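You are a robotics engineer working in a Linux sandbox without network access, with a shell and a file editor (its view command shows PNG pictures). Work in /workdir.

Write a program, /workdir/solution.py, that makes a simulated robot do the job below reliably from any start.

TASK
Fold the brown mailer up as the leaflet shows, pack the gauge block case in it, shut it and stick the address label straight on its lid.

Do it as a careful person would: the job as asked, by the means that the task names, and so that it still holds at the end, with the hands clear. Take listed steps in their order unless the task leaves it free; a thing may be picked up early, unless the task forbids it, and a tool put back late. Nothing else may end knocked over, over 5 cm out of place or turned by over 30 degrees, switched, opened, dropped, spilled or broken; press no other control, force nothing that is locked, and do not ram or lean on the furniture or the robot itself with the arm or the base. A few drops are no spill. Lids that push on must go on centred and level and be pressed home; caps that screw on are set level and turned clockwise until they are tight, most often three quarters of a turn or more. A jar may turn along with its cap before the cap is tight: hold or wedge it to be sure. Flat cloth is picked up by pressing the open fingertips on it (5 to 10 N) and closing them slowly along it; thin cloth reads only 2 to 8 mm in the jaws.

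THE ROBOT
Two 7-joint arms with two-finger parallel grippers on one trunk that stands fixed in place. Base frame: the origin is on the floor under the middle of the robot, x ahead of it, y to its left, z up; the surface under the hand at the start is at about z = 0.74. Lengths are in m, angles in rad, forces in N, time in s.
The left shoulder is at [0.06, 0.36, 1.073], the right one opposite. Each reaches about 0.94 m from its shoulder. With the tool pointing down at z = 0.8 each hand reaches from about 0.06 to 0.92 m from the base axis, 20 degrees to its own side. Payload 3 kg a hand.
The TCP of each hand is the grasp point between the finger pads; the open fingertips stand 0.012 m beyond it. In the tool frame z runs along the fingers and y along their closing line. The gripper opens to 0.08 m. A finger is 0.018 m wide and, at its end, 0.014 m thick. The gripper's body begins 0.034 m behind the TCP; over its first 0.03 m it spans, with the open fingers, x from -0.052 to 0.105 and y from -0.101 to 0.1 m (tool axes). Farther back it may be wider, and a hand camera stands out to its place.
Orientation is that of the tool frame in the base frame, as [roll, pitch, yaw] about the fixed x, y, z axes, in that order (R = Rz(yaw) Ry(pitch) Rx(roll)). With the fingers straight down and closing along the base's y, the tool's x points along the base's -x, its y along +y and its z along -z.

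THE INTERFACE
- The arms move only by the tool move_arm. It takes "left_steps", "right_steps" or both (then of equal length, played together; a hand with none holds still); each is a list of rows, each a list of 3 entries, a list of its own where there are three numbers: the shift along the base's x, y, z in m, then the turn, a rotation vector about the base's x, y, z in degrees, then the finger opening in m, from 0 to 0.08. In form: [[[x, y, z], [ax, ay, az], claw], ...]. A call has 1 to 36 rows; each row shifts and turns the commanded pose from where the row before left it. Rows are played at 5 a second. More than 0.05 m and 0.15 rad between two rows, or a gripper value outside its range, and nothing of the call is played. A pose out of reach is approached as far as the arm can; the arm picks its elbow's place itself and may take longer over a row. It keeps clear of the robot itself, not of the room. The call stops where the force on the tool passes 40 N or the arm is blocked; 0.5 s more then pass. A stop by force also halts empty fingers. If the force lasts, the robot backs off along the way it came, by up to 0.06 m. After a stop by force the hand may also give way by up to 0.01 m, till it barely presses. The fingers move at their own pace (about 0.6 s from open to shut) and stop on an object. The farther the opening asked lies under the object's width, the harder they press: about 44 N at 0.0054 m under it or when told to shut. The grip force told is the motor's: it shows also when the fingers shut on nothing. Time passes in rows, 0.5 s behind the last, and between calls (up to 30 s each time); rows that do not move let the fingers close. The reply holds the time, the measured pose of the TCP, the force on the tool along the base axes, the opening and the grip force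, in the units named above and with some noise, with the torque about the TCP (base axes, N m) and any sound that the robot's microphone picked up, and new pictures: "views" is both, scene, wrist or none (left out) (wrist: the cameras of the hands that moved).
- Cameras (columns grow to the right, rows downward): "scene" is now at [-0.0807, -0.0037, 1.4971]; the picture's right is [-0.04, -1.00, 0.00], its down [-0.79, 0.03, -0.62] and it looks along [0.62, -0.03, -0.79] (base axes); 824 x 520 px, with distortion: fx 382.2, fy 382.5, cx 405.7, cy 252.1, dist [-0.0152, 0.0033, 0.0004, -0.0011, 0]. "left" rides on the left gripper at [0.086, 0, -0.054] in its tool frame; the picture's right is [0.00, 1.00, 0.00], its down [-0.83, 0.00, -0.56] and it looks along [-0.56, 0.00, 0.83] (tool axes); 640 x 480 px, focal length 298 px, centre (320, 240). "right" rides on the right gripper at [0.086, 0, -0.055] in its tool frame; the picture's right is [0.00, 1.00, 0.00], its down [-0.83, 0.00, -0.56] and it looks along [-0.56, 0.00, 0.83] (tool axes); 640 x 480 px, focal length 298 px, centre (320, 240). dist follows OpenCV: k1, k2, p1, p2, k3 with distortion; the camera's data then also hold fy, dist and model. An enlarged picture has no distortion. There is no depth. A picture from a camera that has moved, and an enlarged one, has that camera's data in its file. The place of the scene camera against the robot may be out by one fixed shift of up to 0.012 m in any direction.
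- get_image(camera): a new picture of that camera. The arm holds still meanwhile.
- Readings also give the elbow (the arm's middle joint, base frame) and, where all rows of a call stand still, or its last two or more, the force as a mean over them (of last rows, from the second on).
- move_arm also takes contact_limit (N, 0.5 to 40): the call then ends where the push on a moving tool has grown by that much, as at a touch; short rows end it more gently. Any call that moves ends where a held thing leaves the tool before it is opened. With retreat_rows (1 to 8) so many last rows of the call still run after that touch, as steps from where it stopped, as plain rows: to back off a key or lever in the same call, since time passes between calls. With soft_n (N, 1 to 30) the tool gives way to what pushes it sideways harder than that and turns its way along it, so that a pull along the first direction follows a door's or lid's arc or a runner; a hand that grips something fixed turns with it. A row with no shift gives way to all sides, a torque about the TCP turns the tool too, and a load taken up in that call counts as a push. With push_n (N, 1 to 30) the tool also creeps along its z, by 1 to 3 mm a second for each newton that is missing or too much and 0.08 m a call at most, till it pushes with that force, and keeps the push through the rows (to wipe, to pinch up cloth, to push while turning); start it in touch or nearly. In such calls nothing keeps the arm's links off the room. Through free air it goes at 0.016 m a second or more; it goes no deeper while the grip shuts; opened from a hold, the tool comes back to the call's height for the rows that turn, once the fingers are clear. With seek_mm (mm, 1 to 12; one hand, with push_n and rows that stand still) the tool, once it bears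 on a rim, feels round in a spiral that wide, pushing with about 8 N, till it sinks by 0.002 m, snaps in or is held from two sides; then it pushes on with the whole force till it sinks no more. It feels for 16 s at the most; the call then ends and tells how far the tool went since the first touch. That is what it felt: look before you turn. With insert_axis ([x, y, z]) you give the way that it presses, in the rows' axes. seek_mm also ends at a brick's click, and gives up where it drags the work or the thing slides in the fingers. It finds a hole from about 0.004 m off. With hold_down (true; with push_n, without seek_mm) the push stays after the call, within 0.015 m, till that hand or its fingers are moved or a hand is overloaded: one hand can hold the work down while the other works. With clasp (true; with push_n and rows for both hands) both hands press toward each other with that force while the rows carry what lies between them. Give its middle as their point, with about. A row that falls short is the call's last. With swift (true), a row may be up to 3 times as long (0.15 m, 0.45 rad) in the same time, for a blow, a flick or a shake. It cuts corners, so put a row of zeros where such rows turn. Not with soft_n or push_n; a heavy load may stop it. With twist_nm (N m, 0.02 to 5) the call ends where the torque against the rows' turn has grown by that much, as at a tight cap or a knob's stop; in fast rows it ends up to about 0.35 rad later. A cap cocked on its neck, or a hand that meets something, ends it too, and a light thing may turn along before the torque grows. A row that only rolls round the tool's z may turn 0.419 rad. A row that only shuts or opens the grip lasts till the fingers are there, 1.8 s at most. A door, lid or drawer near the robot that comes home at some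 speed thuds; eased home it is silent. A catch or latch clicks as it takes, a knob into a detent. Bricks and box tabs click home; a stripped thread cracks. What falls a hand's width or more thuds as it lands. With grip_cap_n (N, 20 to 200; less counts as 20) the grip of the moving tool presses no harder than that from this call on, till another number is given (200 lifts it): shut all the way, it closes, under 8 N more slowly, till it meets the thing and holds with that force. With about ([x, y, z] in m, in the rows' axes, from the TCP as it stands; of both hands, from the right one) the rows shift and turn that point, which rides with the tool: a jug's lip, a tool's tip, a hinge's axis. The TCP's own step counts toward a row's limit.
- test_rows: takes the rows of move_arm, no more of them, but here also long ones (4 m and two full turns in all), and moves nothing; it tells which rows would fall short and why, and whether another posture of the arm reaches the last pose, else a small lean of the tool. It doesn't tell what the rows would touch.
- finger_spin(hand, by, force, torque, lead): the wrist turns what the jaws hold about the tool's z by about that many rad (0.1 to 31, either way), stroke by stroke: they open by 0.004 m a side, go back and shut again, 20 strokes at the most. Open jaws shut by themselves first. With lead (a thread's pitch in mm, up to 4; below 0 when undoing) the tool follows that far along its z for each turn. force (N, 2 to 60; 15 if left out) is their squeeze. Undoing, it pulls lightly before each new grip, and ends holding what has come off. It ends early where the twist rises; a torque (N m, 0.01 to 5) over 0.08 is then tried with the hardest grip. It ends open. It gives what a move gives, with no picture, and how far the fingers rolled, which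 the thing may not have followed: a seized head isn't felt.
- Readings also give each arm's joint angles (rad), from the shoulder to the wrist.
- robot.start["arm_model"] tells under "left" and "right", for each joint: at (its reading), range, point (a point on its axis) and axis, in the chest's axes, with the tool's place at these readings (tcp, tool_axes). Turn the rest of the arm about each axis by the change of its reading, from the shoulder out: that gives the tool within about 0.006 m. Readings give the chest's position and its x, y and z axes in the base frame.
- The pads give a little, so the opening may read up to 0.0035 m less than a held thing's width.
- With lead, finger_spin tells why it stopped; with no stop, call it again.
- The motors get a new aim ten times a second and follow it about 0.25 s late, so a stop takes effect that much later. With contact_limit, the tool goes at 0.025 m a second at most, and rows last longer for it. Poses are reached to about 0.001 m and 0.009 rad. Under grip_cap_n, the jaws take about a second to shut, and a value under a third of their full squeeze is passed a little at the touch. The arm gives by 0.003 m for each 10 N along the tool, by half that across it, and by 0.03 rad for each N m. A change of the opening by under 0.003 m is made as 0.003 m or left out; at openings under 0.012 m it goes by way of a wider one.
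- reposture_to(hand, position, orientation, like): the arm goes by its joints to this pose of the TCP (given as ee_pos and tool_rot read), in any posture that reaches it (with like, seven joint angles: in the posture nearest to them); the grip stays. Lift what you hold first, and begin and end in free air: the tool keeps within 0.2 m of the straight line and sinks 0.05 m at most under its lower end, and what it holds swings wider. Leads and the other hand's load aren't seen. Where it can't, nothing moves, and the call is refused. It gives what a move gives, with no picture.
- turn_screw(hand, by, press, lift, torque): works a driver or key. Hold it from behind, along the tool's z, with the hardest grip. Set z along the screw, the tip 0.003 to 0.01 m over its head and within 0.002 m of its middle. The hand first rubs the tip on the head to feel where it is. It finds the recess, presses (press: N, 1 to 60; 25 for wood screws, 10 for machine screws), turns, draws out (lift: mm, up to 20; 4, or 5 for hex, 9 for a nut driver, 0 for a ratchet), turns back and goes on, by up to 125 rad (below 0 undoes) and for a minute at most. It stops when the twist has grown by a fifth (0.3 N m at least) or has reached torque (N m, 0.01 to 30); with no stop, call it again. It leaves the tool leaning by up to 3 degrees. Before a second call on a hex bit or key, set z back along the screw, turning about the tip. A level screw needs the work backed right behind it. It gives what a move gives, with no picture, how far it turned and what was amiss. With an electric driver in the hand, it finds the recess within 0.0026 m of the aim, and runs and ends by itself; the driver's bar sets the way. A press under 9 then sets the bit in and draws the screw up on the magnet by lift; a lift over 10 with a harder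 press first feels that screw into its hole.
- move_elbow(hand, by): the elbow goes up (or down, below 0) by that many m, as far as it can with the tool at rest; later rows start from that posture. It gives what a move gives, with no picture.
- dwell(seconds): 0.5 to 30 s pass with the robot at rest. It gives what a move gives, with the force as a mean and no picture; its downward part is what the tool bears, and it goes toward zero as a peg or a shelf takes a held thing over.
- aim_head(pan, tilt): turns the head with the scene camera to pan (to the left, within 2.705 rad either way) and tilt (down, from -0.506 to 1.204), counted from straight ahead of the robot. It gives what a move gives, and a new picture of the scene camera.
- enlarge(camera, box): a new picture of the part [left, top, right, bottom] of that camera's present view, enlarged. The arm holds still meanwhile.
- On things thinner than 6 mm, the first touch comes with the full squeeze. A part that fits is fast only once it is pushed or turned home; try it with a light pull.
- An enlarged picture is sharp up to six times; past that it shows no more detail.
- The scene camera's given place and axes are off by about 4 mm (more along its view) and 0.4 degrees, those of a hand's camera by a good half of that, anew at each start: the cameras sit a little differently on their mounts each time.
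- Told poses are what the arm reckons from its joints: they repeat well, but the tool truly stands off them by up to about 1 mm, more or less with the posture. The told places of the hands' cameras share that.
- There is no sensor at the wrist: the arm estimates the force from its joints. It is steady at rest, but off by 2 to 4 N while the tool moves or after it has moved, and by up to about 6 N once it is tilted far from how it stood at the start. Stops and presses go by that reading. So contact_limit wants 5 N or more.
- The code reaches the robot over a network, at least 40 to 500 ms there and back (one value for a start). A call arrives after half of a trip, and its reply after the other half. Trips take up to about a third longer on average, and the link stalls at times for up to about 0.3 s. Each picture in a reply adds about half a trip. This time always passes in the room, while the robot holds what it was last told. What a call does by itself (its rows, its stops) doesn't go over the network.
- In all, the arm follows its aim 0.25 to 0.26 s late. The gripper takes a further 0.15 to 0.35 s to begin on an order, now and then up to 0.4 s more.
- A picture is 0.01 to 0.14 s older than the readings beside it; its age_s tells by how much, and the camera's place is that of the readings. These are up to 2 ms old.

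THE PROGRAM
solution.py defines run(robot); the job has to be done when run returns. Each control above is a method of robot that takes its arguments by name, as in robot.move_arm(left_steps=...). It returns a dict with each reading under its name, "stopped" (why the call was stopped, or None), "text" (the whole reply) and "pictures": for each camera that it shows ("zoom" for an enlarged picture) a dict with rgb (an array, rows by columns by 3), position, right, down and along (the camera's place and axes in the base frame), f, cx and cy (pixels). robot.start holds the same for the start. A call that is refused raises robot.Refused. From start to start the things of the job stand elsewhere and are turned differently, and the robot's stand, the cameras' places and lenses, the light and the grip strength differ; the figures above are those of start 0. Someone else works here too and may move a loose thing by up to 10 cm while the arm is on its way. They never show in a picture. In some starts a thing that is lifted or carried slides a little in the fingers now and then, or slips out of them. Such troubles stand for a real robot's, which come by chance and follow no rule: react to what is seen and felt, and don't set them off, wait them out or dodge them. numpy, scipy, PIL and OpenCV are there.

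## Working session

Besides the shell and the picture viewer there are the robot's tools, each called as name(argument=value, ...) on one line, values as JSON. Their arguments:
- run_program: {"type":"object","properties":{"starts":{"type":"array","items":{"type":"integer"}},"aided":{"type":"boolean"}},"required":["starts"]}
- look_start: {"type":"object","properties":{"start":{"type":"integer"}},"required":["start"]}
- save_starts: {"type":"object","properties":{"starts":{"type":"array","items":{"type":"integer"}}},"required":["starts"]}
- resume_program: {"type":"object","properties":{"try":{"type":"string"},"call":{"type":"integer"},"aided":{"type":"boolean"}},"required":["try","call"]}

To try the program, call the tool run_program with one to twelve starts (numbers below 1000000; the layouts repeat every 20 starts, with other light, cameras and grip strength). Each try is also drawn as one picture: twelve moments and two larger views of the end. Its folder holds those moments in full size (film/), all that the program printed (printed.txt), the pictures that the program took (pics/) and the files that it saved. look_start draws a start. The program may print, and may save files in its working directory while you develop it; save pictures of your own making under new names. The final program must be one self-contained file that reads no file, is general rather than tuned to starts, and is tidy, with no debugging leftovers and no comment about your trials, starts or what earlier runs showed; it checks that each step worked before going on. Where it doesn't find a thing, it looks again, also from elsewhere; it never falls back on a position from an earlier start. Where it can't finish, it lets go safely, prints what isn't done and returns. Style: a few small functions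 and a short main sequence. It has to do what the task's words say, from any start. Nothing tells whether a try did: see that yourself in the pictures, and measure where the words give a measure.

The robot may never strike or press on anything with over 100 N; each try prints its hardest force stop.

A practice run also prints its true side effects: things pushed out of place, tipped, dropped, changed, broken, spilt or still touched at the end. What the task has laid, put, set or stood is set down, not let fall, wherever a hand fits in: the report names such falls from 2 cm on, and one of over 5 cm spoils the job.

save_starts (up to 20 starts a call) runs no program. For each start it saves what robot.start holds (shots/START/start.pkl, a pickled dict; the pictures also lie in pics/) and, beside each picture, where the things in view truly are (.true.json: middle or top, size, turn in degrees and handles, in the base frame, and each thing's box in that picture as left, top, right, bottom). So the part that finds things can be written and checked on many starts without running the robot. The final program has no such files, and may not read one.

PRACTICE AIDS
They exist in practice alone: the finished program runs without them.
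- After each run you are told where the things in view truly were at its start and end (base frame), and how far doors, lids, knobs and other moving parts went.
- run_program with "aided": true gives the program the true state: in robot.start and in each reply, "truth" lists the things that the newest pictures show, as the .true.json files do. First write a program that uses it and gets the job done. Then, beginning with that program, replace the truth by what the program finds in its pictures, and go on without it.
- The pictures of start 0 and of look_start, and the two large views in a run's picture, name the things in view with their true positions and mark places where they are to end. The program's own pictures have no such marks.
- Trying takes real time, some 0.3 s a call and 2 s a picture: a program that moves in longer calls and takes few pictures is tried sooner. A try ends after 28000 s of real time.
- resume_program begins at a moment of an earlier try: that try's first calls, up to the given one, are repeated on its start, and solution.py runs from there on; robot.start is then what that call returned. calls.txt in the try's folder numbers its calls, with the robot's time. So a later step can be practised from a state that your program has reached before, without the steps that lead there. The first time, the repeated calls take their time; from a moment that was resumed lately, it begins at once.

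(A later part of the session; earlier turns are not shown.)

```bash
cd /workdir; ls; ls dev; cat dev/lib.py; cat dev/mk.sh dev/log.sh
```

```text
dev
pics
runs
shots
solution.py
start0
arm.py
blank.png
blank_raw.png
geo.py
hand.py
lib.py
list.py
list2.py
log.sh
m.png
m0.png
m1.png
mk.sh
mont.py
rect.py
tmp.py
import numpy as np, json, pickle, cv2, time
from scipy.spatial.transform import Rotation as Rot
np.set_printoptions(precision=4,suppress=True,linewidth=200)
def Rz(d): return Rot.from_euler('z',d,degrees=True)
def Ry(d): return Rot.from_euler('y',d,degrees=True)
def Rx(d): return Rot.from_euler('x',d,degrees=True)
DOWN=Rot.from_euler('xyz',[np.pi,0,np.pi])
def axes(z,y):
    z=np.array(z,float);z/=np.linalg.norm(z);y=np.array(y,float);y-=z*(y@z);y/=np.linalg.norm(y)
    return Rot.from_matrix(np.c_[np.cross(y,z),y,z])
class Bot:
    def __init__(s,robot):
        s.r=robot; s.st=robot.start; s.T={}; s.cmd={}; s.w={}
        for h in ('left','right'):
            s.sync(h); s.w[h]=s.st[h+'_gripper_width']
            if s.w[h]<0.003: s.w[h]=0.0
            s.w[h]=min(s.w[h],0.08)
        s.note(s.st)
    def pose(s,h): return np.array(s.st[h+'_ee_pos']),Rot.from_euler('xyz',s.st[h+'_tool_rot'])
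    def sync(s,h): s.cmd[h]=s.pose(h)
    def note(s,st):
        if 'left_ee_pos' in st: s.st=st
        for t in st.get('truth') or []: s.T[t['name']]=t
        return st
    def rows(s,h,way,v,wr=0.12):
        p0,R0=s.cmd[h]; w=s.w[h]; out=[]
        for p,R,wn in way:
            p=p0 if p is None else np.array(p,float); R=R0 if R is None else R; w=w if wn is None else wn
            d=p-p0; rv=(R*R0.inv()).as_rotvec()
            n=int(max(1,np.ceil(np.linalg.norm(d)/v-1e-6),np.ceil(np.linalg.norm(rv)/wr-1e-6)))
            out+=[[list(map(float,d/n)),list(map(float,np.degrees(rv/n))),float(w)]]*n
            p0,R0=p,R
        return out,(p0,R0),w
    def move(s,left=None,right=None,v=0.04,views=None,**kw):
        rows={};end={}
        for h,way in (('left',left),('right',right)):
            if way is None: continue
            if isinstance(way,tuple): way=[way]
            way=[tuple(x)+(None,)*(3-len(x)) for x in way]
            rows[h],end[h],s.w[h]=s.rows(h,way,v)
        n=max(map(len,rows.values()))
        for h in rows: rows[h]=rows[h]+[[[0,0,0],[0,0,0],float(s.w[h])]]*(n-len(rows[h]))
        for i in range(0,n,36):
            a={h+'_steps':r[i:i+36] for h,r in rows.items()}
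            if views and i+36>=n: a['views']=views
            st=s.note(s.r.move_arm(**a,**kw))
            if st['stopped']:
                print('STOPPED',st['stopped'][:90])
                for h in ("left","right"): s.sync(h)
                return st
        for h in rows:
            s.cmd[h]=end[h]
            if 'push_n' in kw or 'soft_n' in kw: s.sync(h)
            p,R=s.pose(h); e=p-end[h][0]; a=np.degrees((R*end[h][1].inv()).magnitude())
            if np.linalg.norm(e)>0.012 or a>2: print('OFF',h,e,round(a,1),[l[:260] for l in st['text'].split('\n') if 'short' in l or 'near' in l])
        return st
    def show(s,tag=''):
        for h in ('left','right'):
            print(tag,h,np.array(s.st[h+'_ee_pos']),'F',s.st[h+'_contact_force'],'w',s.st[h+'_gripper_width'],'q',s.st[h+'_joint angles'])
    def px(s,P,cam):
        d=np.array(P)-cam['position']; z=d@cam['along']
        return np.array([cam['cx']+cam['f']*(d@cam['right'])/z,cam['cy']+cam['f']*(d@cam['down'])/z])
    def zoom(s,P,r,camera='scene'):
        if camera=='scene':
            cam=getattr(s,'scene',None) or s.r.start['pictures'].get('scene')
            if cam is None: cam=s.note(s.r.get_image(camera='scene'))['pictures']['scene']
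            s.scene=cam
        else:
            p,R=s.pose(camera)
            cam=dict(position=p+R.apply([0.086,0,-0.0545]),right=R.apply([0,1,0]),down=R.apply([-.8274,0,-.5616]),along=R.apply([-.5616,0,.8274]),f=298.2,cx=320,cy=240)
        W,H=(824,520) if camera=='scene' else (640,480)
        u=s.px(P,cam); k=min(cam['f']*r/np.linalg.norm(np.array(P)-cam['position']),H/2-1); kw=k*W/H
        u=np.clip(u,[kw,k],[W-kw,H-k])
        return s.note(s.r.enlarge(camera=camera,box=[int(u[0]-kw),int(u[1]-k),int(u[0]+kw),int(u[1]+k)]))
    def angles(s,tag=''):
        print(tag,{t['name'][13:]:t['now'] for t in s.st.get('truth',[]) if 'now' in t},[(t['centre'],t['yaw'],t['tilt']) for t in s.st.get('truth',[]) if t['name']=='brown mailer'])
class Frame:
    def __init__(s,c,yaw): s.c=np.array([c[0],c[1],0.74]); s.R=Rz(yaw); s.yaw=yaw
    def p(s,x,y,z): return s.c+s.R.apply(np.array([x,y,z])/1000)
    def inv(s,P): return s.R.inv().apply(np.array(P)-s.c)*1000
    def d(s,x,y,z): return s.R.apply([x,y,z])
def boxframe(b):
    t=b.T['brown mailer']; return Frame(t['centre'],t['yaw'])
def tool(F,cam,lean=(0,0)):
    """cam: direction (deg, box frame) of the camera side; lean: (dir deg, angle deg) of the body"""
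    R=Rz(cam-180)*DOWN
    a=np.radians(lean[0]); L=Rot.from_rotvec(np.radians(lean[1])*np.array([-np.sin(a),np.cos(a),0]))
    return F.R*L*R
_LOG=open('log.txt','w')
def print(*a):
    _LOG.write(' '.join(str(np.round(x,1)) if isinstance(x,np.ndarray) and np.abs(x).max()>1.5 else str(x) for x in a)+'\n'); _LOG.flush()
def short(n): return ''.join(w[0] for w in n[13:].split()).upper()
def _angles(s,tag=''):
    print(tag,' '.join(f"{short(t['name'])}={t['now']:.0f}" for t in sorted(s.st.get('truth',[]),key=lambda t:t['name']) if 'now' in t),*[(t['centre'],t['yaw'],t['tilt']) for t in s.st.get('truth',[]) if t['name']=='brown mailer'])
Bot.angles=_angles
def rep(b,F,tag=''):
    st=b.st
    print(tag,*[x for h in ('left','right') for x in (h[0].upper(),F.inv(st[h+'_ee_pos']),'f',np.round(F.R.inv().apply(st[h+'_contact_force']),1))])
def split(h,R):
    z=R.apply([0,0,1]); ax=np.cross([0,0,-1],z); n=np.linalg.norm(ax)
    lean=ax/max(n,1e-9)*np.arctan2(n,-z[2])
    x=(Rot.from_rotvec(lean).inv()*R).apply([1,0,0]); a=np.degrees(np.arctan2(x[1],x[0]))
    lo=-60 if h=='left' else 60
    return np.r_[lean,np.radians((a-lo)%360+lo)]
def join(u): return Rot.from_rotvec(u[:3])*Rot.from_euler('z',u[3]-np.pi)*DOWN
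def _rows(s,h,way,v,wr=0.12):
    p0,R0=s.cmd[h]; w=s.w[h]; out=[]
    for p,R,wn in way:
        p=p0 if p is None else np.array(p,float); R=R0 if R is None else R; w=w if wn is None else wn
        d=p-p0; u0,u1=split(h,R0),split(h,R)
        n=int(max(1,np.ceil(np.linalg.norm(d)/v-1e-6),np.ceil((np.linalg.norm((u1-u0)[:3])+abs(u1[3]-u0[3]))/wr-1e-6)))
        for k in range(n):
            rv=(join(u0+(u1-u0)*(k+1)/n)*join(u0+(u1-u0)*k/n).inv()).as_rotvec()
            out.append([list(map(float,d/n)),list(map(float,np.degrees(rv))),float(w)])
        p0,R0=p,R
    return out,(p0,R0),w
Bot.rows=_rows
def ang(b,*names):
    d={short(t['name']):t['now'] for t in b.st.get('truth',[]) if 'now' in t}
    return ' '.join(f'{n}={d.get(n)}' for n in names)
def at(F,P,R,local): return F.p(*P)-R.apply(np.array(local)/1000)
def look(b,F,h=None):
    if h: b.zoom(F.p(0,30,20),0.3,h)
def press(b,F,h,x,y,R,w,z=2.5,depth=7,over=60):
    xs=9*np.sign(-R.apply([1,0,0])[2]) if abs(R.apply([1,0,0])[2])>0.01 else 0
    P=lambda k:at(F,(x,y,z+k),R,(xs,0,12))
    b.move(**{h:[(P(over),R,w),(P(3),)]}); b.move(**{h:(P(-depth),)},v=0.001)
def up(b,h,d=0.06,w=None):
    b.move(**{h:(b.cmd[h][0]+[0,0,d],None,w)},v=0.02)
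def force(b,F,h): return np.round(F.R.inv().apply(b.st[h+'_contact_force']),1)
def tip(b,F,h,local):
    p,R=b.pose(h); return F.inv(p+R.apply(np.array(local)/1000))
def boxpose(b):
    t=b.T['brown mailer']; return t['centre'],t['yaw'],t['tilt']
def arc(c,r,a,s):
    a=np.radians(a); return c+s*r*np.cos(a),1.25+r*np.sin(a)
def drag(b,h,x,y,yaw):
    F=boxframe(b); G=Frame((x,y),yaw)
    press(b,F,h,0,0,tool(F,270),0.08)
    b.move(**{h:(G.p(0,0,14.5-7),tool(G,270))},v=0.008); up(b,h)
    return boxframe(b)
def hold(b,F,h,x,y,R,w,lean=(0,0),z=2.5,depth=8,over=60):
    """lean: force wanted on the card (box frame)"""
    xs=9*np.sign(-R.apply([1,0,0])[2]) if abs(R.apply([1,0,0])[2])>0.01 else 0
    P=lambda k:at(F,(x,y,z+k),R,(xs,0,12))
    b.move(**{h:[(P(over),R,w),(P(3),)]}); b.move(**{h:(P(1.5),)},v=0.001); f0=force(b,F,h)
    b.move(**{h:(P(-depth*.6),)},v=0.001); f=force(b,F,h)-f0
    d=0.35*(np.array(lean)+f[:2]/.6)
    b.move(**{h:(P(-depth)+F.d(*d,0)/1000,)},v=0.001); print('hold',f0,f,force(b,F,h)-f0)
def face(F,R,d,w=0.0):
    """tool-local point of the fingertip's outer edge that leads along box direction d"""
    s=np.sign((F.R.inv()*R).apply([0,1,0])[:2]@np.array(d)); return (0,s*(13.8+w*500),12)
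def A(b,n):
    v=ang(b,n).split('=')[1]; return np.nan if v=='None' else float(v)
def front(b):
    F=boxframe(b); H,Pu='right','left'
    b.move(left=((0.40,0.35,1.05),))
    hold(b,F,H,20,50,tool(F,0,(0,27)),0.08,(0,-8),depth=10)
    mv=lambda way,**k:b.move(**{Pu:way},**k)
    R=tool(F,180); T=face(F,R,(0,1)); X=-28; z0=0.6
    P=lambda y,z:(at(F,(X,y,z),R,T),R,0.0)
    lg=lambda t:print(t,A(b,'FW'),tip(b,F,Pu,T),force(b,F,Pu),force(b,F,H),boxpose(b))
    mv([P(-106,60),P(-106,4)]); mv(P(-106,z0+.4),v=0.0007)
    b.zoom(F.p(-30,-70,20),0.12,Pu)
    mv(P(-96,z0+.4),v=0.002); lg('in')
    for k in (0,24):
        mv([P(*np.add(arc(-52.5,43.5,a,-1),(0,z0-.8))) for a in range(k+4,k+25,4)]); lg(k+24)
    mv([P(-93,30),P(-102,22),P(-102,12)],v=0.005); lg('rest')
    mv([P(-94,14),P(-88,20),P(-82,25),P(-76,29),P(-68,32),P(-60,34),P(-55,34)],v=0.005); lg('up')
    mv([P(-75,34)],v=0.005); lg('rest')
    up(b,H,0.1); b.move(right=((0.40,-0.35,1.05),))
    return boxframe(b)
def tilted(F,R0,p0,piv,deg):
    Q=Rot.from_rotvec(np.radians(deg)*F.d(-1,0,0)); c=F.p(*piv); return c+Q.apply(p0-c),Q*R0
#!/bin/bash
cd /workdir; cat dev/lib.py - > solution.py
#!/bin/bash
cd /workdir; d=$(ls -dt runs/* | head -1); date +%T; cat $(find $d -name log.txt) | cut -c1-${1:-260}
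```

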